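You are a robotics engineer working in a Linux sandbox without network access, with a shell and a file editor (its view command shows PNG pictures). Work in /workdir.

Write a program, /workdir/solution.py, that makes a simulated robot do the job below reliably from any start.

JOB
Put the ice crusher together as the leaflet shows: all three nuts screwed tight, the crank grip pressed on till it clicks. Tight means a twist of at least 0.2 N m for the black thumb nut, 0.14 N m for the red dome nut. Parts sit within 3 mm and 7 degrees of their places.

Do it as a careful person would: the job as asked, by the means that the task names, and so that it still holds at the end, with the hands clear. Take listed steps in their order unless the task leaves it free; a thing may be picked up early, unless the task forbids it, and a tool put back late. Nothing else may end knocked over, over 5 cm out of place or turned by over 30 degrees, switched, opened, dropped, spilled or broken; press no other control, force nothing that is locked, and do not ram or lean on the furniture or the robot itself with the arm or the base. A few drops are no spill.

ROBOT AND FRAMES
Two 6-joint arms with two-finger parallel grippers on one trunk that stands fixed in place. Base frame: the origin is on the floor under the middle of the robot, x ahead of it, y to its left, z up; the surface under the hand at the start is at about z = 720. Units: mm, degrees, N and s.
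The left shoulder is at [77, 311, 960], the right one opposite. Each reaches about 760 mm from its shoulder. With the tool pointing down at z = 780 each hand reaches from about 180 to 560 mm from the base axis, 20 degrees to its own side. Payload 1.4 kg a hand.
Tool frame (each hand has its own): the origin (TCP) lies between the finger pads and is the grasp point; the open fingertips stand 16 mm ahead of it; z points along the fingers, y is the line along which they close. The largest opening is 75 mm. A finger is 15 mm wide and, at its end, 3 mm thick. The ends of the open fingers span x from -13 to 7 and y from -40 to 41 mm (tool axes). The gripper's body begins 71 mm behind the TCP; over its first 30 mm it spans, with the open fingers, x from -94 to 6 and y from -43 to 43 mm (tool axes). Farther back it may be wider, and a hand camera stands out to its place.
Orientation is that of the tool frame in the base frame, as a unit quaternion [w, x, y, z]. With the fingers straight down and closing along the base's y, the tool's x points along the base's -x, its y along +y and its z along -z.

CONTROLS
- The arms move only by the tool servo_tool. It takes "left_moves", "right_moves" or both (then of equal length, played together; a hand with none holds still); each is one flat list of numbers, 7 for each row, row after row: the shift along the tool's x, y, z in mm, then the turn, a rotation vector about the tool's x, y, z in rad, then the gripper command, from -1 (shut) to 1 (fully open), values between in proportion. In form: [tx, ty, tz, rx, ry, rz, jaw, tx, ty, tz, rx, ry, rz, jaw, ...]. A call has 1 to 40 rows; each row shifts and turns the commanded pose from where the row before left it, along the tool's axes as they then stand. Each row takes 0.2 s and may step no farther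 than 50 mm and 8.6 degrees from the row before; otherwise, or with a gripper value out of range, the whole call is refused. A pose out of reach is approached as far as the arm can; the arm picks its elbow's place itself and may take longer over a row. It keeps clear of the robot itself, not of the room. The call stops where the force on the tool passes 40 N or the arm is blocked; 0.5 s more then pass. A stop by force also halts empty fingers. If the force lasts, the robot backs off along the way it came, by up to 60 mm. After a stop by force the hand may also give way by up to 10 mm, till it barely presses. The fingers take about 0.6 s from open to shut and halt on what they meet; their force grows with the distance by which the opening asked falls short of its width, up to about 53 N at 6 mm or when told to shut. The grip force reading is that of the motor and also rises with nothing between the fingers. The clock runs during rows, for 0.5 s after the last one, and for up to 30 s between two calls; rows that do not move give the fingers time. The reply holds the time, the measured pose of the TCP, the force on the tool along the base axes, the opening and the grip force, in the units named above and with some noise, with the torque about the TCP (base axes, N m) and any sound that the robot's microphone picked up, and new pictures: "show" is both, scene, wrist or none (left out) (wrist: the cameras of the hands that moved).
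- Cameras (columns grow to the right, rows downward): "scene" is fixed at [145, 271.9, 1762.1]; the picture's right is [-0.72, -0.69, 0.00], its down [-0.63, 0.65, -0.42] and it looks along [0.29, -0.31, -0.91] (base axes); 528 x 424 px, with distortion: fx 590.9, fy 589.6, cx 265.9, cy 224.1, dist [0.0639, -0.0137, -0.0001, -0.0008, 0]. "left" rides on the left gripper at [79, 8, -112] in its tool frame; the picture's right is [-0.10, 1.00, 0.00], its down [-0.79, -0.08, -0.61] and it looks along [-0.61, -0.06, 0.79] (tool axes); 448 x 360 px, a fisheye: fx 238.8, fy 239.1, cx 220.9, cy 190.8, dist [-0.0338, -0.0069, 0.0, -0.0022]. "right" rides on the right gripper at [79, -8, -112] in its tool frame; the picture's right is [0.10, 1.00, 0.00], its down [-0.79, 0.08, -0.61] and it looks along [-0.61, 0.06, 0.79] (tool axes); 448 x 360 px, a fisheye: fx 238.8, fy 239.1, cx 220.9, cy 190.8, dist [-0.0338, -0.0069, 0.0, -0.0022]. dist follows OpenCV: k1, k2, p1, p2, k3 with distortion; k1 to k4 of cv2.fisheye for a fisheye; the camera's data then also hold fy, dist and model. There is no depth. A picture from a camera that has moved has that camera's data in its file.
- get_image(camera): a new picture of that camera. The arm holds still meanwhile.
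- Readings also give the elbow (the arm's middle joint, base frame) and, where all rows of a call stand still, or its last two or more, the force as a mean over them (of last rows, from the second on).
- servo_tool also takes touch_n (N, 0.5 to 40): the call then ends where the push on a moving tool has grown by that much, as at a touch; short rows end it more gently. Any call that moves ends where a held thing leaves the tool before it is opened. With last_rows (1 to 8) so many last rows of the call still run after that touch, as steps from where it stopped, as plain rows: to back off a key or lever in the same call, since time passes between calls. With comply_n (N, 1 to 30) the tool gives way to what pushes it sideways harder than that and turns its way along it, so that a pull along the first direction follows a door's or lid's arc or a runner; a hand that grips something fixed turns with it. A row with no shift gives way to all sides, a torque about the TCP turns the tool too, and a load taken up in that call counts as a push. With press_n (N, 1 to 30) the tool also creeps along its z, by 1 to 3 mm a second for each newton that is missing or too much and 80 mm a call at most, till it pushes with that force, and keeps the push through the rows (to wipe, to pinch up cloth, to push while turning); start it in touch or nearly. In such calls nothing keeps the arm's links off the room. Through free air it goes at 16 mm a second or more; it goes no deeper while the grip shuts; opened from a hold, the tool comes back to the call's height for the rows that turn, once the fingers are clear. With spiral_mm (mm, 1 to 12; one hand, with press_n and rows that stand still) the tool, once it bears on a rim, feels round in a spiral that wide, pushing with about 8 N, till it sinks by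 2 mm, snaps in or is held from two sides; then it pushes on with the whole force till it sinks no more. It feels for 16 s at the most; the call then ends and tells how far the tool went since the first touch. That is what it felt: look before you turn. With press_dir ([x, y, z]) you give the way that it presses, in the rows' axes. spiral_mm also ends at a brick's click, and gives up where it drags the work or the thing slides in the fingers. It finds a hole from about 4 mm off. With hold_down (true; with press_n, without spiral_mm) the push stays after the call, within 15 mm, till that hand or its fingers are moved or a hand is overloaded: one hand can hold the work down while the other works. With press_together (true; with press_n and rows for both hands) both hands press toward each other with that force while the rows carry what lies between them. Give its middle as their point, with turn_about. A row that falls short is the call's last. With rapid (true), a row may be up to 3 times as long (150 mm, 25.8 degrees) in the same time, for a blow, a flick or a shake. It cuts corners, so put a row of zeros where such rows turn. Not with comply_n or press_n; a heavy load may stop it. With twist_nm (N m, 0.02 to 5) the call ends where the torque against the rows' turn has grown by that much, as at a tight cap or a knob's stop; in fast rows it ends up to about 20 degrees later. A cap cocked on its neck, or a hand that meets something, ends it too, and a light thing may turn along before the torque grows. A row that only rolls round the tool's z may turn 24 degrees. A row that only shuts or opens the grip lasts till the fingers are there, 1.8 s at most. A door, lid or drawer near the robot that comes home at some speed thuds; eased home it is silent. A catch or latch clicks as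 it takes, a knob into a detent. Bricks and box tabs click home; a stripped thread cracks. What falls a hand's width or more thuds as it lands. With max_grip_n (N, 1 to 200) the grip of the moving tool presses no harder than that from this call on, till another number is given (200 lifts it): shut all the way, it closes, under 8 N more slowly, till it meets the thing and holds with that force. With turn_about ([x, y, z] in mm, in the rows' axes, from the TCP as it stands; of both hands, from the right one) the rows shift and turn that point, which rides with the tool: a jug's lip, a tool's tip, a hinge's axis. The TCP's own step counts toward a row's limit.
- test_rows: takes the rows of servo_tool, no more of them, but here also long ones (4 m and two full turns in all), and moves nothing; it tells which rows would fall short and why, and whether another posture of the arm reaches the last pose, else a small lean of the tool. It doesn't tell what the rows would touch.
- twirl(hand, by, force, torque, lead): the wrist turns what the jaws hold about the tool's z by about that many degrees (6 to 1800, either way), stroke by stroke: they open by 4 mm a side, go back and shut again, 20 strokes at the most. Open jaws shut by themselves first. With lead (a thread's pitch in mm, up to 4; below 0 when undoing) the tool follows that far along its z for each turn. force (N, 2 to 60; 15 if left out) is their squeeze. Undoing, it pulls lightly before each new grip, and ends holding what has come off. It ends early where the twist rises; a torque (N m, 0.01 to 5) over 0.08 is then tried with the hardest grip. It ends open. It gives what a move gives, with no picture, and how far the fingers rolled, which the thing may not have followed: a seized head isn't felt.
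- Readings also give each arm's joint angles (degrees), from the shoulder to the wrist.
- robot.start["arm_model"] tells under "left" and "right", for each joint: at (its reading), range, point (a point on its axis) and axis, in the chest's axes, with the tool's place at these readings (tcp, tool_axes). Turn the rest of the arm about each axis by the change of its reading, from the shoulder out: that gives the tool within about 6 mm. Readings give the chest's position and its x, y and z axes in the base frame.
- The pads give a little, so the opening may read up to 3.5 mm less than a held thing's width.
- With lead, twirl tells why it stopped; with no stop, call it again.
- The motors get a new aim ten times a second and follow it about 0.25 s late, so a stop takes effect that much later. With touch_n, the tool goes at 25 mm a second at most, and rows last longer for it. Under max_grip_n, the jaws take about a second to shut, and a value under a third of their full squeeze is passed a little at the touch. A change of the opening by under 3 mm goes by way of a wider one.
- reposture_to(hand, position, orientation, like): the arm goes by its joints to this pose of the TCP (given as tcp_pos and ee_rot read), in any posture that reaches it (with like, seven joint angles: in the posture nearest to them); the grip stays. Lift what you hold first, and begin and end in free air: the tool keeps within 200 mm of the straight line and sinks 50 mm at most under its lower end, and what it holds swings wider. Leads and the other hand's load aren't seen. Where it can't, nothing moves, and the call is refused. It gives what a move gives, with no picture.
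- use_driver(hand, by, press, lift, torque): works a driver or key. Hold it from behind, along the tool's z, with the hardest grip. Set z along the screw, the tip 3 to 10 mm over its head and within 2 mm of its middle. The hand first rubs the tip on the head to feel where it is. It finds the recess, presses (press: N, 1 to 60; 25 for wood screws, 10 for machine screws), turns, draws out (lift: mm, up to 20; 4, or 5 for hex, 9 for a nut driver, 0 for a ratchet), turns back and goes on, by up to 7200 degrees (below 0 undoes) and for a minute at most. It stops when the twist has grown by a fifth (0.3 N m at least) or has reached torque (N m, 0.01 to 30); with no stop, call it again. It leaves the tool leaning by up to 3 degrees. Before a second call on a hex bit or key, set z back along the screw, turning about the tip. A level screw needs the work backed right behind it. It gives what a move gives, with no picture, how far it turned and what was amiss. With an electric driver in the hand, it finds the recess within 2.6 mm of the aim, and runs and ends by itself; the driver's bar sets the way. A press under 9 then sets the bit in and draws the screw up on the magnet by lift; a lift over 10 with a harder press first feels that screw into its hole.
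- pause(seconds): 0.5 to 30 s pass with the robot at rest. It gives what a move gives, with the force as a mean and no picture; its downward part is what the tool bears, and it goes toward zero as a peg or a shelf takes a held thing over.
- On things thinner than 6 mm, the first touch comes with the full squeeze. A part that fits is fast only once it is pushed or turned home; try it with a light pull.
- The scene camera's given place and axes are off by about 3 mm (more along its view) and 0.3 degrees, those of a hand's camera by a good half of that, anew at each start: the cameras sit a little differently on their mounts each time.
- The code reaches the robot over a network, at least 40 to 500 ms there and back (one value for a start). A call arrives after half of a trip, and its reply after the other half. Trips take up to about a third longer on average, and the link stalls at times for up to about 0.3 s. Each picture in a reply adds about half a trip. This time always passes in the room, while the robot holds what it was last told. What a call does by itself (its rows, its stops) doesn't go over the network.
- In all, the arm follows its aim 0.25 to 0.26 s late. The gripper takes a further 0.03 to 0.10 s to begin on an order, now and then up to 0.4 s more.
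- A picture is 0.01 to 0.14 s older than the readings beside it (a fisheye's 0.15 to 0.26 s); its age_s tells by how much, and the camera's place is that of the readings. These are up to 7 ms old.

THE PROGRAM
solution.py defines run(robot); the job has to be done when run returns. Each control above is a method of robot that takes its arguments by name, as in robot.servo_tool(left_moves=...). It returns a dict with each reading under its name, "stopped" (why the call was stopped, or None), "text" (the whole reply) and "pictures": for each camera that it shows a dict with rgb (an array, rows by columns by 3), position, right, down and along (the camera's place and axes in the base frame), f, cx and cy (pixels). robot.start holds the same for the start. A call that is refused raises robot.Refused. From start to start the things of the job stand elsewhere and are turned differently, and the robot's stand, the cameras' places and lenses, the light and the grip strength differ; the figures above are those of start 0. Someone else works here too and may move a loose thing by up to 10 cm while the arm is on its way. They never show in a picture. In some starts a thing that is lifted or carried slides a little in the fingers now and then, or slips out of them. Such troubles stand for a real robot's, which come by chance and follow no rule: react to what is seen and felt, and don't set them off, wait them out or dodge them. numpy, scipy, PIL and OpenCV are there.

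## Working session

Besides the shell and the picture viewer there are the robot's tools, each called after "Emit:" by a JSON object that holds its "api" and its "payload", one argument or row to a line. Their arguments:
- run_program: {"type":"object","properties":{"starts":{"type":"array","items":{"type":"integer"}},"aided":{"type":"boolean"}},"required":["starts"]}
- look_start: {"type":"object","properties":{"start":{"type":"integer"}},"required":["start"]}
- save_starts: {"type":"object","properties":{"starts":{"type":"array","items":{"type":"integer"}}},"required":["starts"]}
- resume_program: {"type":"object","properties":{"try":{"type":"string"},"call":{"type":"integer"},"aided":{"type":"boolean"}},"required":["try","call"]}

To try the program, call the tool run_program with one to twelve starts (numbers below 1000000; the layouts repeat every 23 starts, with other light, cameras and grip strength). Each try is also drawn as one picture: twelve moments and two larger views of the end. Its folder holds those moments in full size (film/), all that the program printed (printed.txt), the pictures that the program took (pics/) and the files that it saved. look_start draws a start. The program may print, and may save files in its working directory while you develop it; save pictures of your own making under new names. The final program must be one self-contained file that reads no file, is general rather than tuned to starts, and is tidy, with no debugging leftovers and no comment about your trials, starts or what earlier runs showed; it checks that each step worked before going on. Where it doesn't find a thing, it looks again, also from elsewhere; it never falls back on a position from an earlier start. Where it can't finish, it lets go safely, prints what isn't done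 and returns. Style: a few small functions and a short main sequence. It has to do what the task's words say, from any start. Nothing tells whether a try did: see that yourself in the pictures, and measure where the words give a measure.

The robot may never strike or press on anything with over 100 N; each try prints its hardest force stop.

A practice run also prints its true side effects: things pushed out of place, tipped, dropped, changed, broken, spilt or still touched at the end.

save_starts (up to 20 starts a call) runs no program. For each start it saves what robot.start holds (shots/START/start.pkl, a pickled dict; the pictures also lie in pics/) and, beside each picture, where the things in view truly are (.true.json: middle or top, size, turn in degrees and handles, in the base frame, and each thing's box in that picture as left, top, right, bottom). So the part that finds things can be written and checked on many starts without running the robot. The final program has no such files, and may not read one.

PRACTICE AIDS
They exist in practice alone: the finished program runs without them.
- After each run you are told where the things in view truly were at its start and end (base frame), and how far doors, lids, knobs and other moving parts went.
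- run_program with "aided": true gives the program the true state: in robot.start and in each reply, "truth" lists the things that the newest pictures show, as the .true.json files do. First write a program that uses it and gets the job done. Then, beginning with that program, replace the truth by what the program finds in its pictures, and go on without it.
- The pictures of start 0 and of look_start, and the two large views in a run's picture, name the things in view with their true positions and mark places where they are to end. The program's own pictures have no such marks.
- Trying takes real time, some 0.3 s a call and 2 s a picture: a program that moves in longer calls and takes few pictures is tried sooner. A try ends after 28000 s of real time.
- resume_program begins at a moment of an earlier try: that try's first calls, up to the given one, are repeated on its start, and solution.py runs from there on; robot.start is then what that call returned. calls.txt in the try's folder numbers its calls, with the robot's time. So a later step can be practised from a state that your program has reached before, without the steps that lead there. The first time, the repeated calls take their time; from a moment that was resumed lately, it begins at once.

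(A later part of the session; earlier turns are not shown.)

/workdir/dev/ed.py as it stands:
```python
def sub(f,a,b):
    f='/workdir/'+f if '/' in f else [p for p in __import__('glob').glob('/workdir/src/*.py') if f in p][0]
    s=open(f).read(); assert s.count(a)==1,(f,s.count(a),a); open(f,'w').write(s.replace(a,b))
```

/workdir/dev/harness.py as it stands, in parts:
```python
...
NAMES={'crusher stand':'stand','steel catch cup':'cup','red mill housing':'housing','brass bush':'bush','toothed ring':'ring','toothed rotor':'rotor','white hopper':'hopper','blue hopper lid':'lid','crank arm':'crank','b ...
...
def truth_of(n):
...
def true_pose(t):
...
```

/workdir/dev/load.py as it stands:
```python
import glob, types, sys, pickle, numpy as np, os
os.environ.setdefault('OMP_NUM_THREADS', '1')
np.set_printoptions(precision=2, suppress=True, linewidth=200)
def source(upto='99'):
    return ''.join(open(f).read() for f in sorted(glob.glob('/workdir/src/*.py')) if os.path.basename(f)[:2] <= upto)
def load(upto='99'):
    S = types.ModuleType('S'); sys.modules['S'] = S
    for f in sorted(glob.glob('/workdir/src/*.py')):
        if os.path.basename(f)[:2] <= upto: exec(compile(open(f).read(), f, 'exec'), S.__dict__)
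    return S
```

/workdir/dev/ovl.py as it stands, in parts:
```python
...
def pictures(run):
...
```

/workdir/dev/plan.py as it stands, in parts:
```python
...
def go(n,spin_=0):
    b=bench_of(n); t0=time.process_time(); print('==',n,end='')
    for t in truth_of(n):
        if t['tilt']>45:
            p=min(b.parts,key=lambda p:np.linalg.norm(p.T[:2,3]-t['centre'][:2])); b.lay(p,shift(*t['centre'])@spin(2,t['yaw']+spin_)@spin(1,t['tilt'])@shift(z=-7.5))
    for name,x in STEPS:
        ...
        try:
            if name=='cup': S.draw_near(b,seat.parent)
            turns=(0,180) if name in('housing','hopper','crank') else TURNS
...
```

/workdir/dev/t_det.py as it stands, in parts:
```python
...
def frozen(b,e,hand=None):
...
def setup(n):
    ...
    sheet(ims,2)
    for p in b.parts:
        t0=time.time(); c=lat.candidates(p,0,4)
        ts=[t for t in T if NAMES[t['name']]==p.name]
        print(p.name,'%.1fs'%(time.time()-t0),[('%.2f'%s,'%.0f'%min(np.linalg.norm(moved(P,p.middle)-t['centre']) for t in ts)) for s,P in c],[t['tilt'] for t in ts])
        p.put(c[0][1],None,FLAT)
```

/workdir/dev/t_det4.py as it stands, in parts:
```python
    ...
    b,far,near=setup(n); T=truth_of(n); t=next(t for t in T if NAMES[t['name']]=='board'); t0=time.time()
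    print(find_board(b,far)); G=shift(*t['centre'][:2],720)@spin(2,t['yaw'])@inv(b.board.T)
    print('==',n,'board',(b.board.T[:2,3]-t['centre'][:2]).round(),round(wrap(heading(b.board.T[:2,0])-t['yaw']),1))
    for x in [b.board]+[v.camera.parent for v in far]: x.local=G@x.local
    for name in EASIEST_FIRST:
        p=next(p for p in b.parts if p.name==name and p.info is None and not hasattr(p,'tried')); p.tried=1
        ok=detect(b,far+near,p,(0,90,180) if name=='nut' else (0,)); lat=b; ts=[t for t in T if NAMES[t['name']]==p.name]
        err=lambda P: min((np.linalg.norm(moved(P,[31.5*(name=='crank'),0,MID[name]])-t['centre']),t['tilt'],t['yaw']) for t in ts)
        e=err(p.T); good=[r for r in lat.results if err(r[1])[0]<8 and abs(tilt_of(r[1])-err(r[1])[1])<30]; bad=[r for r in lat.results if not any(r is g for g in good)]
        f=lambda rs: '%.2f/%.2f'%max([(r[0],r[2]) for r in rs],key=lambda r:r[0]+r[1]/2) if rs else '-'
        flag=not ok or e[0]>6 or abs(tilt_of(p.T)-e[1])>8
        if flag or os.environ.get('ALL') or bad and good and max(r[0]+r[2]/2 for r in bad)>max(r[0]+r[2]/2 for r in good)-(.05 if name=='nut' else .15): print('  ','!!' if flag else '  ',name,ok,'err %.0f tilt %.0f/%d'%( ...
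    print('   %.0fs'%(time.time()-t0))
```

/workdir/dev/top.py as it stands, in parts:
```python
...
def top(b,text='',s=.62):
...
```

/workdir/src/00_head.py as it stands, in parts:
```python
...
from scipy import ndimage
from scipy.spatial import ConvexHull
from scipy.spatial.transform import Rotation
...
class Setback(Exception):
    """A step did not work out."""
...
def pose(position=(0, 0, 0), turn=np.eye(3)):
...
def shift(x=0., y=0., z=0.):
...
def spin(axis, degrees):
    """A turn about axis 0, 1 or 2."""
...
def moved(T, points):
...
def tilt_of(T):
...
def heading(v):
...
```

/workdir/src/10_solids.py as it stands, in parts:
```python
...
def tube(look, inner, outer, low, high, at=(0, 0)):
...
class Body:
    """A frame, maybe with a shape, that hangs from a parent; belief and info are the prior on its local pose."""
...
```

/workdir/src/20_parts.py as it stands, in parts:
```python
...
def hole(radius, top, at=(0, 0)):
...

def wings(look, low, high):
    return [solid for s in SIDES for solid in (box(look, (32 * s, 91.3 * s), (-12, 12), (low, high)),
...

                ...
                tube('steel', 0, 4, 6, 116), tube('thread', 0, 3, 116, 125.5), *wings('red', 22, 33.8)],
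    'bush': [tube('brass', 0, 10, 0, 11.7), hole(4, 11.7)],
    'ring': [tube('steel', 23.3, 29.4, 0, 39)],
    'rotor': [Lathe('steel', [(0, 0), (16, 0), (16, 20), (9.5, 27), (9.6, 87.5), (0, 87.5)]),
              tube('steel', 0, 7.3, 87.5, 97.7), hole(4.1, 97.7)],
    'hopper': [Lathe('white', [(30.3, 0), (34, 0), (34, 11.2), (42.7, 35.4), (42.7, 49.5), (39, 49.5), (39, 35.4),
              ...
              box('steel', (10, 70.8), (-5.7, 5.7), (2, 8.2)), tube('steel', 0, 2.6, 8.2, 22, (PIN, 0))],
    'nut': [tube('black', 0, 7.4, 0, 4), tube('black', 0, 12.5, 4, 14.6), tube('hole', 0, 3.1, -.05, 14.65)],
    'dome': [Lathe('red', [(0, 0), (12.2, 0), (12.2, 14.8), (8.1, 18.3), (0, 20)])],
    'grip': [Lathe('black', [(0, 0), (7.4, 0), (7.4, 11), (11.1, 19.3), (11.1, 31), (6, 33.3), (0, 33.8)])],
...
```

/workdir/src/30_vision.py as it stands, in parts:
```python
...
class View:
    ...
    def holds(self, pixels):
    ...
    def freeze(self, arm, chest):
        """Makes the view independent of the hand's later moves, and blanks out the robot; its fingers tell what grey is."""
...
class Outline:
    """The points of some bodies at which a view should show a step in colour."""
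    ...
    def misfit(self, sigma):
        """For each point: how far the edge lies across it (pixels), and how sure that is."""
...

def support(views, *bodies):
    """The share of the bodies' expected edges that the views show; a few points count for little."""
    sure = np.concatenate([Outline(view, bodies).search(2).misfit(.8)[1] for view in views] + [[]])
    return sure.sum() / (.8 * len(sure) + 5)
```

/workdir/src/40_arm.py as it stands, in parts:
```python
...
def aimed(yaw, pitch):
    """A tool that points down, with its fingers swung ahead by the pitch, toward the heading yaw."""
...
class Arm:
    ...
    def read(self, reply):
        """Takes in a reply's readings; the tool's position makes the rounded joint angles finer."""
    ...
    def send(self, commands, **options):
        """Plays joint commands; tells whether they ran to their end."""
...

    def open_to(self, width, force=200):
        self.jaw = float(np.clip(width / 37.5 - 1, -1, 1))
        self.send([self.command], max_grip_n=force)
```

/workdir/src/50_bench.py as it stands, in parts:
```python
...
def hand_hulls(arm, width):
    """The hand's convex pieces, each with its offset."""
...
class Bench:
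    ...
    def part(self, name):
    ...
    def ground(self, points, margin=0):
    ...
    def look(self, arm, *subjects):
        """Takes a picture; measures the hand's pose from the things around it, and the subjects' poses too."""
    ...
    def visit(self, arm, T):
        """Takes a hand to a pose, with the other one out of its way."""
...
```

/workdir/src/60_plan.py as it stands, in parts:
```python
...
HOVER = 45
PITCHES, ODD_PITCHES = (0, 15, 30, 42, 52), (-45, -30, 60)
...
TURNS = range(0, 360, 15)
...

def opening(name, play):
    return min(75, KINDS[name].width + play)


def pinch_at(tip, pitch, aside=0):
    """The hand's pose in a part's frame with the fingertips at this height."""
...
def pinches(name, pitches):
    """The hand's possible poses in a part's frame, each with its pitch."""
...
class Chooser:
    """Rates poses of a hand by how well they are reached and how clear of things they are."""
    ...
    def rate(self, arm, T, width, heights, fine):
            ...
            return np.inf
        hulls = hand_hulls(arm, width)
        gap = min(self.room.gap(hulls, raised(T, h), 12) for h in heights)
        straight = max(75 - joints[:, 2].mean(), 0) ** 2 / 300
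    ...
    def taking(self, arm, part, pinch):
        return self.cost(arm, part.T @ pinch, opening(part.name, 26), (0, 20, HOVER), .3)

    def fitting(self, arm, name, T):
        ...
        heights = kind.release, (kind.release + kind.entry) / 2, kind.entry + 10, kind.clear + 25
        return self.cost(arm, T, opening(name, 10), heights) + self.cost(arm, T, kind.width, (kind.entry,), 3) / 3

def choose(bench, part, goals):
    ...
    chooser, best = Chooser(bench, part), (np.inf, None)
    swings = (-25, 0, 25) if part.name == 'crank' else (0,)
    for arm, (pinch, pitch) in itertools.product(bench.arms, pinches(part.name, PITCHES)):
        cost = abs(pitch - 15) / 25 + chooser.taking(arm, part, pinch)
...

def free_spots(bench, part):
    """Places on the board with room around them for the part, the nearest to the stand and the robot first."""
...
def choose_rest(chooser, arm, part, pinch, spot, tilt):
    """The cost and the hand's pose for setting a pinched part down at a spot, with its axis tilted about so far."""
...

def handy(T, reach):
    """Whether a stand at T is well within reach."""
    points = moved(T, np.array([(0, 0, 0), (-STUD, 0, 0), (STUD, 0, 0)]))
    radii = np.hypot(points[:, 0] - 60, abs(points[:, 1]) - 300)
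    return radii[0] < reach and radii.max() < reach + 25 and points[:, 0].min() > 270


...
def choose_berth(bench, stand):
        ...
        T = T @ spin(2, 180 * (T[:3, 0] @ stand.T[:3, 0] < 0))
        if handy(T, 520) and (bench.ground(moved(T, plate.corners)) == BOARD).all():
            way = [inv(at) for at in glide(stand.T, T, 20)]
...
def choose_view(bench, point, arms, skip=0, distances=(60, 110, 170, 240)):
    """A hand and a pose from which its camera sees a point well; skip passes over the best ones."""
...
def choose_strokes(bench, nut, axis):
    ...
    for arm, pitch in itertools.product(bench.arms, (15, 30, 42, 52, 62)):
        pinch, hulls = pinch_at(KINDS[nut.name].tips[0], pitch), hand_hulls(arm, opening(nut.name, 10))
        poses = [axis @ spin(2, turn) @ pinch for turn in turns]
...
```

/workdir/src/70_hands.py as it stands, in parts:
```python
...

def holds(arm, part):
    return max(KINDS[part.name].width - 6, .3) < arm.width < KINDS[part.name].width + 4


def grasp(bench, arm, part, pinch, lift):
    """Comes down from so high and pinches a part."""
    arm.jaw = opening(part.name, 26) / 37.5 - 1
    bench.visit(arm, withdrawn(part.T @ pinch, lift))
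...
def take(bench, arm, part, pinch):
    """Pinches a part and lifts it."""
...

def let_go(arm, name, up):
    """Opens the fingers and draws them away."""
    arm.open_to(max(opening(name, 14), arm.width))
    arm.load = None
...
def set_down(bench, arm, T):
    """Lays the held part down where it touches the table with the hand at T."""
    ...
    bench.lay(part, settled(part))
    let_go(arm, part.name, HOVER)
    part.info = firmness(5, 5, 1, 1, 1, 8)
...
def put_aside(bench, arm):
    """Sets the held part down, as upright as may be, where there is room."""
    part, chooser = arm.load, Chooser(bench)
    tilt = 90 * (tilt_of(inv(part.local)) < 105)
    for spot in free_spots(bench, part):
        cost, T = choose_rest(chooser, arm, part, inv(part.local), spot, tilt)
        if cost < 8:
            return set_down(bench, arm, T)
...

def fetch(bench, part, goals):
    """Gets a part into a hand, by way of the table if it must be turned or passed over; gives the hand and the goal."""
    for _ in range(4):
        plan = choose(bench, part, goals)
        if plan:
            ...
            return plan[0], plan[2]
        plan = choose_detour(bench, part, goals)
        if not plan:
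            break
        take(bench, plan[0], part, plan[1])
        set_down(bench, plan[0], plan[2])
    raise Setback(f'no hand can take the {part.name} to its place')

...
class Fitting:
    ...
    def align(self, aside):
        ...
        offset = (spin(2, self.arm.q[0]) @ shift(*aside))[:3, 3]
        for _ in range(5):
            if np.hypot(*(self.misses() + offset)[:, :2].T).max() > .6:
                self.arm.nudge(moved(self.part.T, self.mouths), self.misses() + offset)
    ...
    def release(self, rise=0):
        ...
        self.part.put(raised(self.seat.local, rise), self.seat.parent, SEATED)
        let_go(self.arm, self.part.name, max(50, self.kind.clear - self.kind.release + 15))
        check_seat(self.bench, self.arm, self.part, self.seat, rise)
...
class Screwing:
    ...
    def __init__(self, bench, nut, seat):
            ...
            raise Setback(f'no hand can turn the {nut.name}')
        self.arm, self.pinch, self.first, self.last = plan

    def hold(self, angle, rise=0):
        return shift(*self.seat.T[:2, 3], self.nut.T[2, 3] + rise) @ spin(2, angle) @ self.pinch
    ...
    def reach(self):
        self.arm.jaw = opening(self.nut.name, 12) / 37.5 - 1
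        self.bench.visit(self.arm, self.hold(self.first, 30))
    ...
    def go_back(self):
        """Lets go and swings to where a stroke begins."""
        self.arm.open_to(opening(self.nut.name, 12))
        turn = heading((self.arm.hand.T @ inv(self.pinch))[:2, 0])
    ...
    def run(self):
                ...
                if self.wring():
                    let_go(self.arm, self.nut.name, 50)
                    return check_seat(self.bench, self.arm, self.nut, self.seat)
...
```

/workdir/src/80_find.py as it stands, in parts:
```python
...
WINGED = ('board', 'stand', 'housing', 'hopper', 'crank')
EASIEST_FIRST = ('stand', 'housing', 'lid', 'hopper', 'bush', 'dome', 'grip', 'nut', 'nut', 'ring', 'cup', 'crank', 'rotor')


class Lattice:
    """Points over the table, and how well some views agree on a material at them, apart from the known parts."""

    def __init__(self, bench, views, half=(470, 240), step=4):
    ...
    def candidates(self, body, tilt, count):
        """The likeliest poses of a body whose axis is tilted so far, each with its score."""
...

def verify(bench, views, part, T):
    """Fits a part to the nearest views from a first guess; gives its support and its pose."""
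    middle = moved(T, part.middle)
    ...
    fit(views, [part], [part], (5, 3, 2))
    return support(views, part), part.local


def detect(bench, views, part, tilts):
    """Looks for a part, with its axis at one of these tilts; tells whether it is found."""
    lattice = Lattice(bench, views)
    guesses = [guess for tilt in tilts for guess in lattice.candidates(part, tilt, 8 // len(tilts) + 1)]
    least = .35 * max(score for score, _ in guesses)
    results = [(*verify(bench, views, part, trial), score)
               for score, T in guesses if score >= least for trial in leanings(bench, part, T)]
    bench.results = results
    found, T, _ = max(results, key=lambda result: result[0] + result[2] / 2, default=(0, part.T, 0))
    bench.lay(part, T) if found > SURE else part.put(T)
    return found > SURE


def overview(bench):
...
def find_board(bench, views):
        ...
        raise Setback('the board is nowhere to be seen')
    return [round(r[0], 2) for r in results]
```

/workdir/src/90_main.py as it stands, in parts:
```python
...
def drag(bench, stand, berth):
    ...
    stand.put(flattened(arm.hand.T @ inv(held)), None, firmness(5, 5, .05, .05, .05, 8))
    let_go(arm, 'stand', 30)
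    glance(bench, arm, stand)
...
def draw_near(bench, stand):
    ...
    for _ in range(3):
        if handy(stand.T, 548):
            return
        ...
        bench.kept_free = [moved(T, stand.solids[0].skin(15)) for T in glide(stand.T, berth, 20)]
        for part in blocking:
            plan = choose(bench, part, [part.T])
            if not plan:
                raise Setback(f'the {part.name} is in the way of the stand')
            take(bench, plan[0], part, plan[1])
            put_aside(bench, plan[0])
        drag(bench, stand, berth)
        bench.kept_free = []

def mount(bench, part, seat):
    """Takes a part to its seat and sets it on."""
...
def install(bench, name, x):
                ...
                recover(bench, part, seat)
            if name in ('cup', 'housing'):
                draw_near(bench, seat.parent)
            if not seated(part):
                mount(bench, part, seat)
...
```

View /workdir/tmp/m.png

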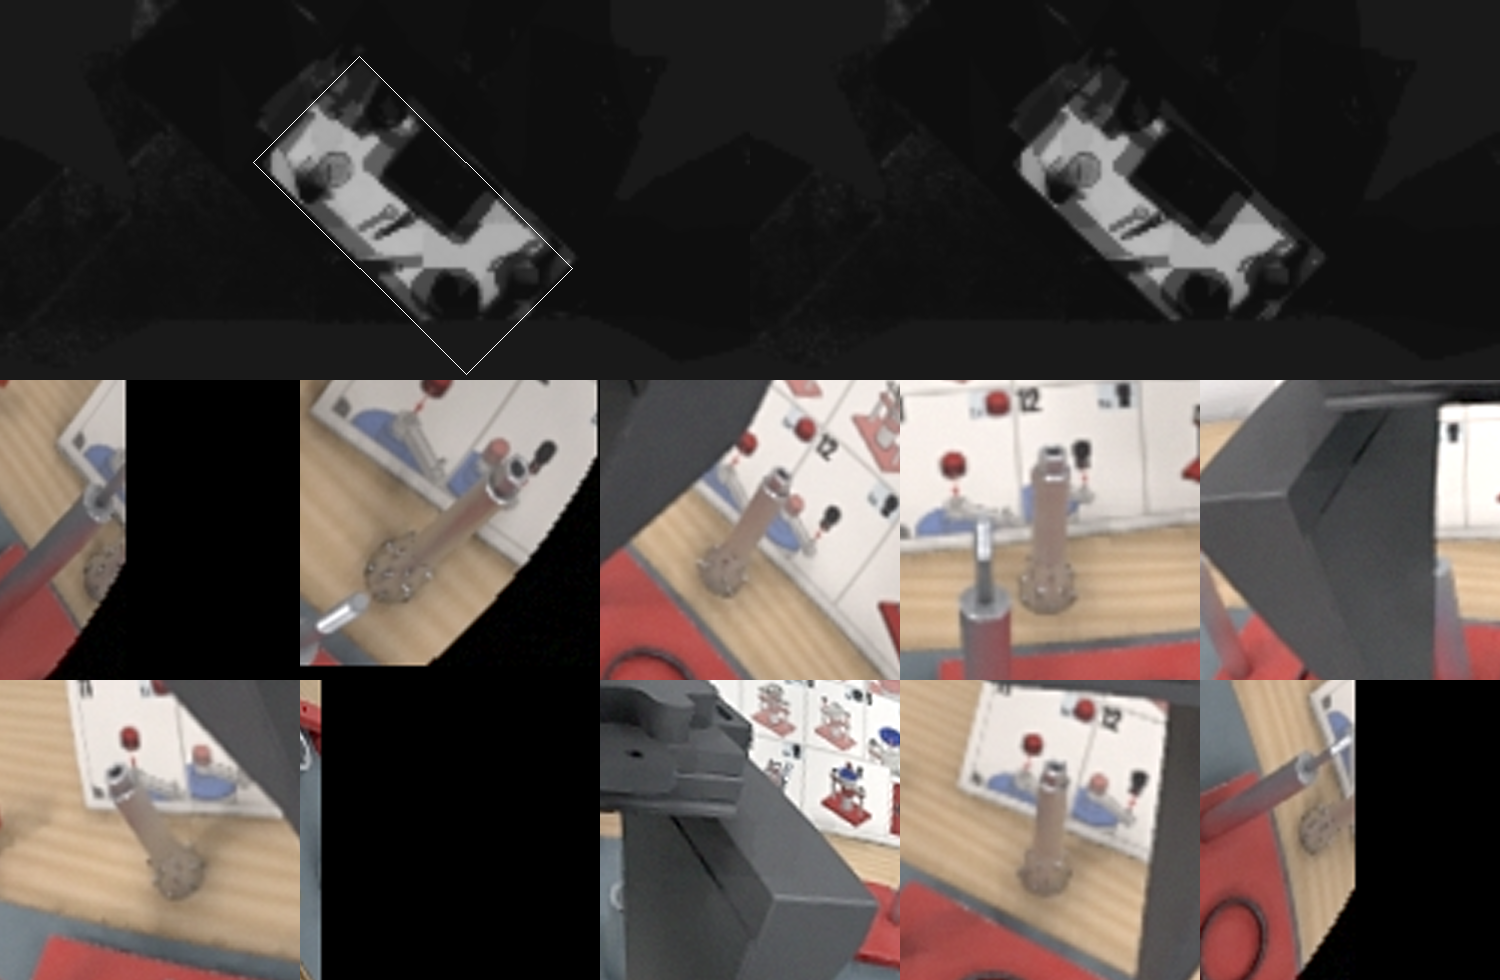

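```bash
cd /workdir; python3 - <<'E'
import sys; sys.path.insert(0,'dev')
from ed import sub
sub('30_',"'wood': (.17, -.26, 4.9, .06, .07, .35)","'wood': (.17, -.27, 4.9, .045, .05, .35)")
sub('30_',"'steel': (.02, 0, 4.6, .09, .06, .35)","'steel': (.04, -.02, 4.6, .11, .1, .35)")
sub('80_',"    print(T[:2,3])\n","")
sub('80_',"""    bench.lay(part, T) if found > SURE else part.put(T)
    return found > SURE""","""    bench.lay(part, T) if found > PLAIN else part.put(part.belief)
    return found > PLAIN""")
sub('80_',"""WINGED = (""","""PLAIN = .25                             # the least support for a thing that is newly found
WINGED = (""")
E
(python3 dev/t_det4.py 4 5 6 8 11 14 > tmp/a.txt &  python3 dev/t_det4.py 16 17 19 22 25 38 > tmp/b.txt; wait); cat tmp/a.txt tmp/b.txt | sed 's/np.float64//g' | grep -v '^\['
```

```text
== 4 board [ 0. -1.] 0.4
   37s
== 5 board [ 2. -3.] 0.1
      nut True err 1 tilt 0/0 good 0.72/0.22 bad 0.66/0.27 13
   37s
== 6 board [-5. -0.] -0.5
   !! crank True err 4 tilt 9/0 good 0.85/0.33 bad 0.76/0.33 15
   38s
== 8 board [-1.  1.] 0.4
      nut True err 1 tilt 0/0 good 0.57/0.33 bad 0.51/0.38 9
   31s
== 11 board [-4. -4.] -0.5
   34s
== 14 board [ 2. -2.] -1.2
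   !! nut True err 5 tilt 0/90 good 0.55/0.28 bad 0.60/0.20 9
   40s
== 16 board [ 3. -2.] -0.9
   39s
== 17 board [3. 1.] 0.1
   !! dome True err 2 tilt 11/0 good 0.54/0.30 bad - 3
   34s
== 19 board [-1. -2.] -0.6
   33s
== 22 board [ 3. -2.] 0.8
   38s
== 25 board [ 3. -1.] -0.1
   33s
== 38 board [-3. -0.] -0.5
      grip True err 1 tilt 0/0 good 0.61/0.20 bad 0.43/0.32 8
   35s
```

```bash
cd /workdir; python3 - <<'E'
import sys; sys.path.insert(0,'dev')
from ed import sub
sub('80_',"""    return [round(r[0], 2) for r in results]
""","""

def look_over(bench, points, skip=0, distances=(230, 270)):
    \"\"\"Views onto some points of the table.\"\"\"
    views, plans = [], []
    for point in points:
        with contextlib.suppress(Setback):
            plans.append(choose_view(bench, point, bench.arms, skip, distances))
    for arm, T in sorted(plans, key=lambda plan: plan[0].sign):
        with contextlib.suppress(Setback):
            bench.visit(arm, T)
            views.append(bench.look(arm).freeze(arm, bench.chest))
    return views


def all_over(bench):
    return moved(bench.board.T, np.array(list(itertools.product((-230, 0, 230), (-100, 100), [0]))))


def pin_down(bench, views, part):
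    \"\"\"Looks for a part in some views; which way up a small one lies is then made sure from close by.\"\"\"
    found = detect(bench, views, part)
    if found and (part.name == 'nut' or tilt_of(part.T) > 45):
        close = look_over(bench, [moved(part.T, part.middle)], 0, (45, 80, 130, 200))
        part.put(part.T)
        found = detect(bench, views + close, part)
    return found


def search(bench, part):
    \"\"\"Finds a part that is not where it was: nearby at first, then all over the table.\"\"\"
    near, views = np.r_[part.T[:2, 3], BOARD + 70 * (part.name == 'stand')], []
    part.put(part.T)
    for attempt in range(4):
        around = near + np.array([(0, 0, 0), (-50, 80, 0), (-50, -80, 0)])
        views += look_over(bench, all_over(bench) if attempt % 2 else around, attempt // 2)
        if views and pin_down(bench, views, part):
            return
    raise Setback(f'the {part.name} is nowhere to be seen')


def survey(bench):
    \"\"\"Finds the board and the stand from high up, and then all the parts from nearer.\"\"\"
    views = overview(bench)
    find_board(bench, views)
    for part in bench.parts:
        part.put(bench.board.T)
    detect(bench, views, bench.part('stand'))
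    views += look_over(bench, all_over(bench))
    parts = sorted(bench.parts, key=lambda part: EASIEST_FIRST.index(part.name))
    for part in parts:
        part.put(part.T)
        detect(bench, views, part)
    for part in parts:
        with contextlib.suppress(Setback):
            if part not in bench.known:
                search(bench, part)
            elif part.name == 'nut' or tilt_of(part.T) > 45:
                look_closely(bench, views, part)
""")
sub('80_','''def pin_down(bench, views, part):
    """Looks for a part in some views; which way up a small one lies is then made sure from close by."""
    found = detect(bench, views, part)
    if found and (part.name == 'nut' or tilt_of(part.T) > 45):
        close = look_over(bench, [moved(part.T, part.middle)], 0, (45, 80, 130, 200))
        part.put(part.T)
        found = detect(bench, views + close, part)
    return found
''','''def make_sure(bench, views, part):
    """Which way up a nut or a fallen part lies shows only from close by; tells whether it is still found."""
    if part.name != 'nut' and tilt_of(part.T) < 45:
        return True
    return detect(bench, views + look_over(bench, [moved(part.T, part.middle)], 0, (45, 80, 130, 200)), part)
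''')
sub('80_','''        if views and pin_down(bench, views, part):''','''        if views and detect(bench, views, part) and make_sure(bench, views, part):''')
sub('80_','''        part.put(part.T)
        detect(bench, views, part)
    for part in parts:
        with contextlib.suppress(Setback):
            if part not in bench.known:
                search(bench, part)
            elif part.name == 'nut' or tilt_of(part.T) > 45:
                look_closely(bench, views, part)
''','''        detect(bench, views, part)
    for part in parts:
        if part not in bench.known or not make_sure(bench, views, part):
            with contextlib.suppress(Setback):
                search(bench, part)
''')
sub('80_','''def detect(bench, views, part, tilts):
    """Looks for a part, with its axis at one of these tilts; tells whether it is found."""
    lattice = Lattice(bench, views)
    guesses = [guess for tilt in tilts for guess in lattice.candidates(part, tilt, 8 // len(tilts) + 1)]
''','''def detect(bench, views, part):
    """Looks for a part all over some views; tells whether it is found."""
    before = part.T
    part.put(before)
    lattice, tilts = Lattice(bench, views), (0, *FALLS.get(part.name, ()))
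    guesses = [guess for tilt in tilts for guess in lattice.candidates(part, tilt, 3 if tilt else 7)]
''')
sub('80_','''    found, T, _ = max(results, key=lambda result: result[0] + result[2] / 2, default=(0, part.T, 0))
    bench.lay(part, T) if found > PLAIN else part.put(part.belief)''','''    found, T, _ = max(results, key=lambda result: result[0] + result[2] / 2, default=(0, before, 0))
    bench.lay(part, T) if found > PLAIN else part.put(before)''')
sub('80_','''EASIEST_FIRST = ('stand', 'housing', 'lid', 'hopper', 'bush', 'dome', 'grip', 'nut', 'nut', 'ring', 'cup', 'crank', 'rotor')''','''FALLS = {'nut': (90, 180), 'dome': (90, 180), 'cup': (90,), 'bush': (90,), 'ring': (90,), 'rotor': (90,), 'grip': (90,)}
EASIEST_FIRST = ('stand', 'housing', 'lid', 'hopper', 'bush', 'dome', 'grip', 'nut', 'ring', 'cup', 'crank', 'rotor')''')
sub('dev/t_det4.py',"detect(b,far+near,p,(0,90,180) if name=='nut' else (0,))","detect(b,far+near+close,p)")
sub('dev/t_det4.py',"print(find_board(b,far)); G=","find_board(b,far); close=[frozen(b,e,e['state']['hand']) for e in pictures('025_start%d'%n)[10:11]]; G=")
sub('dev/t_det4.py',"for name in EASIEST_FIRST","for name in sorted([p.name for p in b.parts],key=EASIEST_FIRST.index)")
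E
(python3 dev/t_det4.py 4 5 6 8 11 14 > tmp/a.txt &  python3 dev/t_det4.py 16 17 19 22 25 38 > tmp/b.txt; wait); cat tmp/a.txt tmp/b.txt | sed 's/np.float64//g' | grep -v '^\['; python3 - <<'E'
import sys; sys.path.insert(0,'/workdir/dev')
from harness import *
for n in range(23):
    t=next(t for t in truth_of(n) if NAMES[t['name']]=='board'); s=next(t for t in truth_of(n) if NAMES[t['name']]=='stand'); B=shift(*t['centre'])@spin(2,t['yaw'])
    print(n,s['centre'],moved(inv(B)@true_pose(s),np.array([(0,0,0),(-78,0,0),(78,0,0)]))[:,1].round(),handy(true_pose(s),548),end=' | ')
E
```

```text
== 4 board [ 0. -1.] 0.4
      dome True err 1 tilt 0/0 good 0.64/0.42 bad 0.57/0.38 4
   37s
== 5 board [ 2. -3.] 0.1
      dome True err 1 tilt 0/0 good 0.76/0.42 bad 0.73/0.38 3
      nut True err 1 tilt 178/180 good 0.74/0.36 bad 0.75/0.29 14
      nut True err 1 tilt 0/0 good 0.72/0.22 bad 0.66/0.27 14
   41s
== 6 board [-5. -0.] -0.5
      dome True err 1 tilt 0/0 good 0.55/0.38 bad 0.56/0.37 3
   !! crank True err 4 tilt 9/0 good 0.85/0.33 bad 0.76/0.33 11
   46s
== 8 board [-1.  1.] 0.4
      dome True err 1 tilt 24/27 good 0.68/0.50 bad 0.65/0.44 9
      nut True err 1 tilt 0/0 good 0.57/0.33 bad 0.51/0.38 11
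   39s
== 11 board [-4. -4.] -0.5
      bush True err 1 tilt 0/0 good 0.42/0.43 bad 0.35/0.39 2
   !! dome True err 1 tilt 180/0 good 0.59/0.45 bad 0.63/0.42 3
      grip True err 2 tilt 0/0 good 0.63/0.21 bad 0.49/0.19 12
   38s
== 14 board [ 2. -2.] -1.2
      dome True err 2 tilt 0/0 good 0.76/0.55 bad 0.72/0.49 3
   37s
== 16 board [ 3. -2.] -0.9
      dome True err 0 tilt 0/0 good 0.73/0.59 bad 0.76/0.52 3
   39s
== 17 board [3. 1.] 0.1
   !! dome True err 2 tilt 11/0 good 0.54/0.30 bad 0.48/0.28 9
   33s
== 19 board [-1. -2.] -0.6
      dome True err 1 tilt 0/0 good 0.80/0.50 bad 0.75/0.47 3
   39s
== 22 board [ 3. -2.] 0.8
      dome True err 1 tilt 0/0 good 0.60/0.40 bad 0.59/0.36 3
   45s
== 25 board [ 3. -1.] -0.1
      dome True err 1 tilt 0/0 good 0.85/0.57 bad 0.84/0.50 3
   35s
== 38 board [-3. -0.] -0.5
      dome True err 1 tilt 0/0 good 0.77/0.53 bad 0.74/0.48 3
      grip True err 1 tilt 0/0 good 0.61/0.20 bad 0.43/0.32 11
   34s
0 [482.0, 14.0, 803.0] [60. 60. 60.] True | 1 [482.0, -36.0, 803.0] [60. 60. 60.] True | 2 [482.0, 14.0, 803.0] [60. 60. 60.] True | 3 [457.0, -366.0, 803.0] [59. 59. 59.] True | 4 [501.0, 22.0, 803.0] [129. 159.  99.] True | 5 [482.0, 14.0, 803.0] [60. 60. 60.] True | 6 [457.0, -366.0, 803.0] [59. 59. 59.] True | 7 [457.0, -296.0, 803.0] [60. 60. 60.] True | 8 [428.0, -124.0, 803.0] [69. 74. 63.] True | 9 [482.0, -36.0, 803.0] [60. 60. 60.] True | 10 [482.0, 14.0, 803.0] [60. 60. 60.] True | 11 [582.0, 14.0, 803.0] [60. 60. 60.] False | 12 [482.0, -36.0, 803.0] [60. 60. 60.] True | 13 [532.0, -36.0, 803.0] [60. 60. 60.] True | 14 [482.0, 14.0, 803.0] [60. 60. 60.] True | 15 [637.0, 32.0, 803.0] [115. 175.  55.] False | 16 [482.0, 14.0, 803.0] [60. 60. 60.] True | 17 [430.0, -403.0, 803.0] [66. 66. 66.] True | 18 [482.0, 14.0,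 803.0] [60. 60. 60.] True | 19 [644.0, 1.0, 801.0] [122. 200.  44.] False | 20 [457.0, -296.0, 803.0] [60. 60. 60.] True | 21 [482.0, 14.0, 803.0] [60. 60. 60.] True | 22 [482.0, 14.0, 803.0] [60. 60. 60.] True | 
```

```bash
cd /workdir; python3 - <<'E'
import sys; sys.path.insert(0,'dev')
from ed import sub
sub('20_','''def wings(look''','''def bore(radius, top=1):
    """A hole that shows from below too."""
    return tube('hole', 0, radius, -.05, top + .05)


def wings(look''')
sub('20_',"tube('hole', 0, 3.1, -.05, 14.65)]","bore(3.1, 14.6)]")
sub('20_',"hole(4, 11.7)]","bore(4, 11.7)]")
sub('20_',"hole(4.1, 97.7)]","bore(4.1, 97.7)]")
sub('20_',"(8.1, 18.3), (0, 20)])]","(8.1, 18.3), (0, 20)]), bore(3.1)]")
sub('30_','''def support(views, *bodies):
    """The share of the bodies' expected edges that the views show; a few points count for little."""
    sure = np.concatenate([Outline(view, bodies).search(2).misfit(.8)[1] for view in views] + [[]])
    return''','''def evidence(views, *bodies):
    """For each point of the bodies' expected edges: how surely a view shows it."""
    return np.concatenate([Outline(view, bodies).search(2).misfit(.8)[1] for view in views] + [[]])


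def support(views, *bodies):
    """The share of the bodies' expected edges that the views show; a few points count for little."""
    sure = evidence(views, *bodies)
    return''')
sub('80_','''    return support(views, part), part.local
''','''    return support(views, part), part.local, (evidence(views, part) - .25).sum()
''')
sub('dev/t_det4.py',"        err=lambda","        if name in('nut','dome'): print('     ',name,[t['tilt'] for t in ts],[('%d'%tilt_of(r[1]),'%.2f %.0f %.2f'%(r[0],r[2],r[3])) for r in b.results if np.linalg.norm(moved(r[1],p.middle)-moved(p.T,p.middle))<12])\n        err=lambda")
sub('80_',"""found, T, _ = max(results, key=lambda result: result[0] + result[2] / 2, default=(0, before, 0))""","""found, T, _, _ = max(results, key=lambda result: result[0] + result[3] / 2, default=(0, before, 0, 0))""")
E
sed -i 's/r\[0\]+r\[2\]\/2/r[0]+r[3]\/2/g; s/\[(r\[0\],r\[2\]) for/[(r[0],r[3]) for/' dev/t_det4.py
(python3 dev/t_det4.py 4 5 8 11  > tmp/a.txt &  python3 dev/t_det4.py 14 16 17 22 > tmp/b.txt; wait); cat tmp/a.txt tmp/b.txt | sed "s/np.float64//g; s/'//g" | grep -v '^\['
```

```text
== 4 board [ 0. -1.] 0.4
      dome [0] [(0, 0.64 23 0.42), (88, 0.37 6 0.41), (179, 0.31 1 0.38)]
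      nut [0, 90] [(0, 0.71 41 0.41), (90, 0.22 -7 0.47), (179, 0.59 34 0.46)]
      nut [0, 90] [(0, 0.38 9 0.31), (11, 0.33 4 0.31), (23, 0.35 5 0.31), (90, 0.62 32 0.43), (178, 0.33 4 0.35)]
   35s
== 5 board [ 2. -3.] 0.1
      dome [0] [(1, 0.76 39 0.42), (90, 0.46 21 0.42), (178, 0.44 20 0.38)]
      nut [0, 180] [(1, 0.75 55 0.29), (95, 0.45 20 0.42), (177, 0.74 60 0.36)]
      nut True err 1 tilt 178/180 good 0.74/0.36 bad 0.75/0.29 14
      nut [0, 180] [(1, 0.72 38 0.22), (87, 0.66 25 0.27), (177, 0.53 27 0.28)]
      nut True err 1 tilt 0/0 good 0.72/0.22 bad 0.66/0.27 14
   43s
== 8 board [-1.  1.] 0.4
      dome [27] [(5, 0.50 14 0.50), (17, 0.62 25 0.50), (24, 0.68 31 0.50), (89, 0.34 4 0.49), (90, 0.36 6 0.49), (90, 0.38 8 0.49), (176, 0.23 -9 0.44), (163, 0.36 7 0.44), (156, 0.39 11 0.44)]
      nut [0, 0] [(0, 0.72 39 0.26), (90, 0.46 16 0.34), (178, 0.59 33 0.33)]
      nut [0, 0] [(0, 0.57 25 0.33), (91, 0.35 4 0.43), (177, 0.51 21 0.38)]
      nut True err 1 tilt 0/0 good 0.57/0.33 bad 0.51/0.38 11
   36s
== 11 board [-4. -4.] -0.5
      bush True err 1 tilt 0/0 good 0.50/0.43 bad 0.37/0.39 2
      dome [0] [(0, 0.58 20 0.45), (90, 0.50 16 0.45), (179, 0.35 6 0.42)]
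      dome True err 2 tilt 0/0 good 0.58/0.45 bad 0.50/0.45 3
      grip True err 2 tilt 0/0 good 0.63/0.21 bad 0.49/0.19 12
      nut [0, 0] [(0, 0.67 38 0.24), (94, 0.42 13 0.32), (178, 0.52 26 0.30)]
      nut [0, 0] [(0, 0.66 28 0.21), (90, 0.48 13 0.26), (179, 0.55 25 0.26)]
   32s
== 14 board [ 2. -2.] -1.2
      dome [0] [(0, 0.76 33 0.55), (89, 0.33 3 0.52), (178, 0.39 12 0.49)]
      nut [90, 0] [(1, 0.85 60 0.37), (97, 0.51 24 0.41), (177, 0.67 49 0.45)]
      nut [90, 0] [(0, 0.36 6 0.21), (93, 0.48 19 0.29), (177, 0.25 -6 0.27)]
   41s
== 16 board [ 3. -2.] -0.9
      dome [0] [(0, 0.73 35 0.59), (87, 0.37 8 0.54), (179, 0.44 19 0.52)]
      nut [0, 0] [(0, 0.92 67 0.48), (90, 0.56 30 0.51), (176, 0.74 59 0.53)]
      nut [0, 0] [(0, 0.79 45 0.38), (89, 0.47 17 0.36), (177, 0.53 28 0.45)]
   36s
== 17 board [3. 1.] 0.1
      dome [0] [(0, 0.52 7 0.30), (11, 0.55 8 0.30), (22, 0.44 5 0.30), (89, 0.30 1 0.30), (78, 0.29 1 0.30), (66, 0.29 1 0.30), (179, 0.25 -1 0.28), (168, 0.27 -0 0.28), (156, 0.20 -4 0.28)]
   !! dome True err 2 tilt 11/0 good 0.55/0.30 bad 0.30/0.30 9
      nut [0, 0] [(0, 0.80 41 0.28), (89, 0.57 21 0.39), (177, 0.66 36 0.35)]
      nut [0, 0] [(1, 0.79 48 0.28), (87, 0.56 22 0.41), (177, 0.63 37 0.34)]
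   31s
== 22 board [ 3. -2.] 0.8
      dome [0] [(0, 0.60 24 0.40), (89, 0.42 12 0.41), (179, 0.34 5 0.36)]
      nut [0, 0] [(0, 0.72 35 0.25), (91, 0.60 24 0.31), (177, 0.56 28 0.32)]
      nut [0, 0] [(0, 0.67 28 0.21), (90, 0.51 14 0.26), (179, 0.54 25 0.27)]
   39s
```

```bash
cd /workdir; python3 - <<'E'
import sys; sys.path.insert(0,'dev')
from ed import sub
sub('80_','''    results = [(*verify(bench, views, part, trial), score)
               for score, T in guesses if score >= least for trial in leanings(bench, part, T)]
    bench.results = results
    found, T, _, _ = max(results, key=lambda result: result[0] + result[3] / 2, default=(0, before, 0, 0))
    bench.lay(part, T) if found > PLAIN else part.put(before)
    return found > PLAIN
''','''    finds = [verify(bench, views, part, trial, score)
             for score, T in guesses if score >= least for trial in leanings(bench, part, T)]
    bench.results = finds
    best = max(finds, key=lambda find: find.support + find.score / 2, default=None)
    if best is None or best.support < PLAIN:
        part.put(before)
        return False
    rivals = [find for find in finds if np.linalg.norm(moved(find.T - best.T, part.middle)) < 12]
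    bench.lay(part, max(rivals, key=lambda find: find.edges).T)
    return True
''')
sub('80_','''def verify(bench, views, part, T):
    """Fits a part to the nearest views from a first guess; gives its support and its pose."""''','''def verify(bench, views, part, T, score):
    """Fits a part to the nearest views from a first guess."""''')
sub('80_','''    return support(views, part), part.local, (evidence(views, part) - .25).sum()
''','''    return Find(support(views, part), part.local, (evidence(views, part) - .25).sum(), score)
''')
sub('80_','''

class Lattice:''','''Find = collections.namedtuple('Find', 'support T edges score')


class Lattice:''')
sub('00_','from scipy.spatial import ConvexHull','from scipy.spatial import ConvexHull, cKDTree')

s=open('src/60_plan.py').read()
a=s.index('def free_spots'); b=s.index('def handy')
s=s[:a]+'''def grasps(bench, part):
    """The hand's possible poses on a loose part, whichever way up it lies, each with its pitch."""
    pitches, tilt = PITCHES + ODD_PITCHES, tilt_of(part.T)
    if tilt < 45:
        return list(pinches(part.name, pitches))
    waist = moved(part.T, (KINDS[part.name].tips[0] + 6) * UP)
    floor = bench.ground(waist[None])[0]
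    yaws = TURNS if tilt > 135 else heading(part.T[:2, 2]) + np.arange(0, 360, 90 if part.radius < 25 else 180)
    place = inv(part.T) @ shift(*waist[:2], floor)
    return [(place @ spin(2, yaw) @ pinch_at(max(waist[2] - floor - 7, 2.5), pitch), pitch) for yaw in yaws for pitch in pitches]


class Rests:
    """The free places on the board for a part, the nearest to the stand and the robot first."""

    def __init__(self, bench, part):
        self.part, self.board, self.chooser = part, bench.board.T, Chooser(bench, part)
        self.taken = cKDTree(np.vstack([self.chooser.room.few, *bench.kept_free])[:, :2])
        grid = moved(self.board, np.array(list(itertools.product(range(-260, 261, 26), range(-121, 122, 22), [9]))))
        room = self.taken.query(grid[:, :2])[0] - np.ptp(part.skin[:, 1]) / 2
        liking = np.linalg.norm(grid - bench.part('stand').T[:3, 3] * [.7, .7, 1], axis=1) - 4 * np.minimum(room, 50)
        self.spots = [grid[k] for k in np.argsort(liking) if room[k] > 14]

    def choose(self, arm, pinch, spot, tilt):
        """The cost and the hand's pose for setting the part down at a spot, with its axis tilted about so far."""
        part, best = self.part, (np.inf, None)
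        for pitch in (-30, -15, *PITCHES):
            held = aimed(0, pitch) @ inv(pinch)
            skin, askew = moved(held, part.skin), abs(tilt_of(held) - tilt)
            foot = np.r_[moved(held, part.middle)[:2], skin[:, 2].min()]
            for turn in TURNS if askew < 22 else ():
                place = shift(*spot) @ spin(2, turn) @ shift(*-foot)
                points, T = moved(place, skin[::9]), place @ aimed(0, pitch)
                cost = askew / 4 + self.chooser.cost(arm, T, span(part, pinch) + 14, (0, HOVER), .3)
                if (cost < best[0] and (abs(moved(inv(self.board), points)[:, :2]) < [296, 146]).all()
                        and self.taken.query(points[:, :2])[0].min() > 12):
                    best = cost, T
        return best


def choose_detour(bench, part, goals):
    """The (arm, pinch, hand's pose) for laying a part down so that it is easier to take to its seat, or None."""
    rests, options, tilt = Rests(bench, part), {}, 90 * round(tilt_of(part.T) / 90)
    for arm, (pinch, pitch) in itertools.product(bench.arms, grasps(bench, part)):
        option, kind = (rests.chooser.taking(arm, part, pinch), arm, pinch), (arm, round(pinch[2, 2], 1), round(pinch[2, 0], 1))
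        if option[0] < options.get(kind, [np.inf])[0]:
            options[kind] = option
    for aim, spot in itertools.product((max(tilt - 90, 0), tilt), rests.spots[:30] if options else ()):
        plans = [(rests.choose(arm, pinch, spot, aim), cost, arm, pinch) for cost, arm, pinch in options.values()]
        (cost, T), _, arm, pinch = min(plans, key=lambda plan: plan[0][0] + plan[1])
        if cost < np.inf and (aim or takeable(bench, part, T @ inv(pinch), goals)):
            return arm, pinch, T


def takeable(bench, part, T, goals):
    """Whether one pinch would take the part to its seat if it lay at T."""
    before = part.local, part.parent, part.info
    bench.lay(part, T)
    plan = not goals or choose(bench, part, goals)
    part.put(*before)
    return bool(plan)


def barred(bench):
    """The loose parts that the growing assembly would keep the hands from."""
    future, parts, furniture = {'stand': bench.part('stand')}, [], bench.furniture
    for part, (name, x) in zip(bench.parts[1:], STEPS):
        if part in bench.known and part.parent is None:
            chooser, options = Chooser(bench, part), itertools.product(bench.arms, grasps(bench, part))
            if not any(chooser.taking(arm, part, pinch) < 7 for arm, (pinch, _) in options):
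                parts.append(part)
        future[name] = Body(name, SHAPES[name], shift(x, 0, KINDS[name].seat), future[KINDS[name].base])
        bench.furniture = bench.furniture + [future[name]]
    bench.furniture = furniture
    return parts


'''+s[b:]
open('src/60_plan.py','w').write(s)
sub('60_','''def opening(name, play):
    return min(75, KINDS[name].width + play)
''','''def span(part, pinch):
    """How wide a part is between the pads: across its axis, or from foot to top."""
    return KINDS[part.name].width if abs(pinch[2, 1]) < .7 else np.ptp(part.skin[:, 2])
''')
sub('60_','''        hulls = hand_hulls(arm, width)
        gap = min(''','''        hulls = hand_hulls(arm, min(width, 75))
        gap = min(''')
sub('60_','opening(part.name, 26), (0, 20, HOVER)','span(part, pinch) + 26, (0, 20, HOVER)')
sub('60_','self.cost(arm, T, opening(name, 10), heights)','self.cost(arm, T, kind.width + 10, heights)')
sub('60_','hand_hulls(arm, opening(nut.name, 10))','hand_hulls(arm, KINDS[nut.name].width + 10)')
sub('60_','''    swings = (-25, 0, 25) if part.name == 'crank' else (0,)
    for arm, (pinch, pitch) in itertools.product(bench.arms, pinches(part.name, PITCHES)):''','''    swings = (-25, 0, 25) if part.name == 'crank' else (0,)
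    for arm, (pinch, pitch) in itertools.product(bench.arms, pinches(part.name, PITCHES) if tilt_of(part.T) < 45 else ()):''')
sub('40_','''    def open_to(self, width, force=200):
        self.jaw = float(np.clip(width / 37.5 - 1, -1, 1))
        self.send(''','''    def set_jaw(self, width):
        """The fingers go to this opening during the next move."""
        self.jaw = float(np.clip(width / 37.5 - 1, -1, 1))

    def open_to(self, width, force=200):
        self.set_jaw(width)
        self.send(''')
sub('70_','''def holds(arm, part):
    return max(KINDS[part.name].width - 6, .3) < arm.width < KINDS[part.name].width + 4
''','''def holds(arm, part):
    width = span(part, inv(part.T) @ arm.hand.T)
    return max(width - 6, .3) < arm.width < width + 4
''')
sub('70_',"arm.jaw = opening(part.name, 26) / 37.5 - 1","arm.set_jaw(span(part, pinch) + 26)")
sub('70_','''def let_go(arm, name, up):
    """Opens the fingers and draws them away."""
    arm.open_to(max(opening(name, 14), arm.width))''','''def let_go(arm, up):
    """Opens the fingers and draws them away."""
    arm.open_to(arm.width + 16)''')
sub('70_',"let_go(arm, part.name, HOVER)","let_go(arm, HOVER)")
sub('70_',"let_go(self.arm, self.part.name, max(50,","let_go(self.arm, max(50,")
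sub('70_',"let_go(self.arm, self.nut.name, 50)","let_go(self.arm, 50)")
sub('90_',"let_go(arm, 'stand', 30)","let_go(arm, 30)")
sub('70_',"self.arm.jaw = opening(self.nut.name, 12) / 37.5 - 1","self.arm.set_jaw(self.opening)")
sub('70_',"self.arm.open_to(opening(self.nut.name, 12))","self.arm.open_to(self.opening)")
sub('70_',"        self.arm, self.pinch, self.first, self.last = plan\n","        self.arm, self.pinch, self.first, self.last = plan\n        self.opening = KINDS[nut.name].width + 12\n")
sub('70_','''    part, chooser = arm.load, Chooser(bench)
    tilt = 90 * (tilt_of(inv(part.local)) < 105)
    for spot in free_spots(bench, part):
        cost, T = choose_rest(chooser, arm, part, inv(part.local), spot, tilt)
''','''    part, rests = arm.load, Rests(bench, arm.load)
    for tilt, spot in itertools.product((0, 90, 180), rests.spots):
        cost, T = rests.choose(arm, inv(part.local), spot, tilt)
''')
sub('70_','''def fetch(bench, part, goals):''','''def relocate(bench, part, goals=()):
    """Lays a part down at a handier place, and nearer to upright if it has fallen."""
    plan = choose_detour(bench, part, goals)
    if not plan:
        raise Setback(f'no hand can take the {part.name}')
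    take(bench, plan[0], part, plan[1])
    set_down(bench, plan[0], plan[2])


def fetch(bench, part, goals):''')
sub('70_','''        plan = choose_detour(bench, part, goals)
        if not plan:
            break
        take(bench, plan[0], part, plan[1])
        set_down(bench, plan[0], plan[2])
    raise''','''        relocate(bench, part, goals)
    raise''')
sub('70_',"    for _ in range(4):\n        plan = choose(bench, part, goals)","    for _ in range(5):\n        plan = choose(bench, part, goals)")
sub('90_','''        for part in blocking:
            plan = choose(bench, part, [part.T])
            if not plan:
                raise Setback(f'the {part.name} is in the way of the stand')
            take(bench, plan[0], part, plan[1])
            put_aside(bench, plan[0])
''','''        for part in blocking:
            relocate(bench, part)
''')
sub('60_','''def handy(T, reach):
    """Whether a stand at T is well within reach."""
    points = moved(T, np.array([(0, 0, 0), (-STUD, 0, 0), (STUD, 0, 0)]))
    radii = np.hypot(points[:, 0] - 60, abs(points[:, 1]) - 300)
    return radii[0] < reach and radii.max() < reach + 25 and points[:, 0].min() > 270
''','''def handy(bench, T, reach):
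    """Whether a stand at T is well within reach, with the board under both posts."""
    points = moved(T, np.array([(0, 0, 0), (-STUD, 0, 0), (STUD, 0, 0)]))
    radii = np.hypot(points[:, 0] - 60, abs(points[:, 1]) - 300)
    return radii[0] < reach and radii.max() < reach + 25 and points[:, 0].min() > 300 and bench.ground(points, -5).min() == BOARD
''')
sub('60_',"if handy(T, 520)","if handy(bench, T, 520)")
sub('90_',"if handy(stand.T, 548)","if handy(bench, stand.T, 548)")
sub('90_','''            if name in ('cup', 'housing'):
                draw_near(bench, seat.parent)
''','''            if name == 'cup':
                prepare(bench)
''')
sub('90_','''def mount(bench''','''def prepare(bench):
    """Gets the stand ready, and fetches the parts out from behind it."""
    draw_near(bench, bench.part('stand'))
    for part in barred(bench):
        if choose_detour(bench, part, ()):
            relocate(bench, part)


def mount(bench''')
sub('dev/plan.py',"if name=='cup': S.draw_near(b,seat.parent)","if name=='cup': S.prepare(b)")
sub('dev/plan.py',"    for t in truth_of(n):\n","    for p in b.parts:\n        if p.name not in WINGED: p.put(pose(p.T[:3,3],b.board.T[:3,:3]),None,FLAT)\n    for t in truth_of(n):\n")
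sub('dev/plan.py',"spin(2,t['yaw']+spin_)@spin(1,t['tilt'])","spin(2,spin_ or {4:0,14:90}.get(n,0))@spin(1,t['tilt'])")
E
python3 - <<'E'
import sys; sys.path.insert(0,'/workdir/dev')
from t_det import *
for n in (4,14):
    b,far,near=setup(n); t=next(t for t in truth_of(n) if NAMES[t['name']]=='board'); b.board.put(shift(*t['centre'][:2],720)@spin(2,t['yaw']),None,FLAT)
    close=[frozen(b,e,e['state']['hand']) for e in pictures('025_start%d'%n)[10:11]]
    detect(b,near,b.part('grip'))
    for p in b.parts:
        if p.name=='nut': detect(b,near+close,p); print(n,p.T[:3,3],tilt_of(p.T),heading(p.T[:2,2]))
E
```

```text
4 [185.74 -95.44 720.  ] 0.0 0.0
4 [214.33  42.69 732.49] 89.80337403622782 176.81758355458624
14 [377.75 -22.37 729.  ] 0.0 0.0
14 [588.15  -4.53 732.42] 88.8993685922094 -65.86079636194404
```

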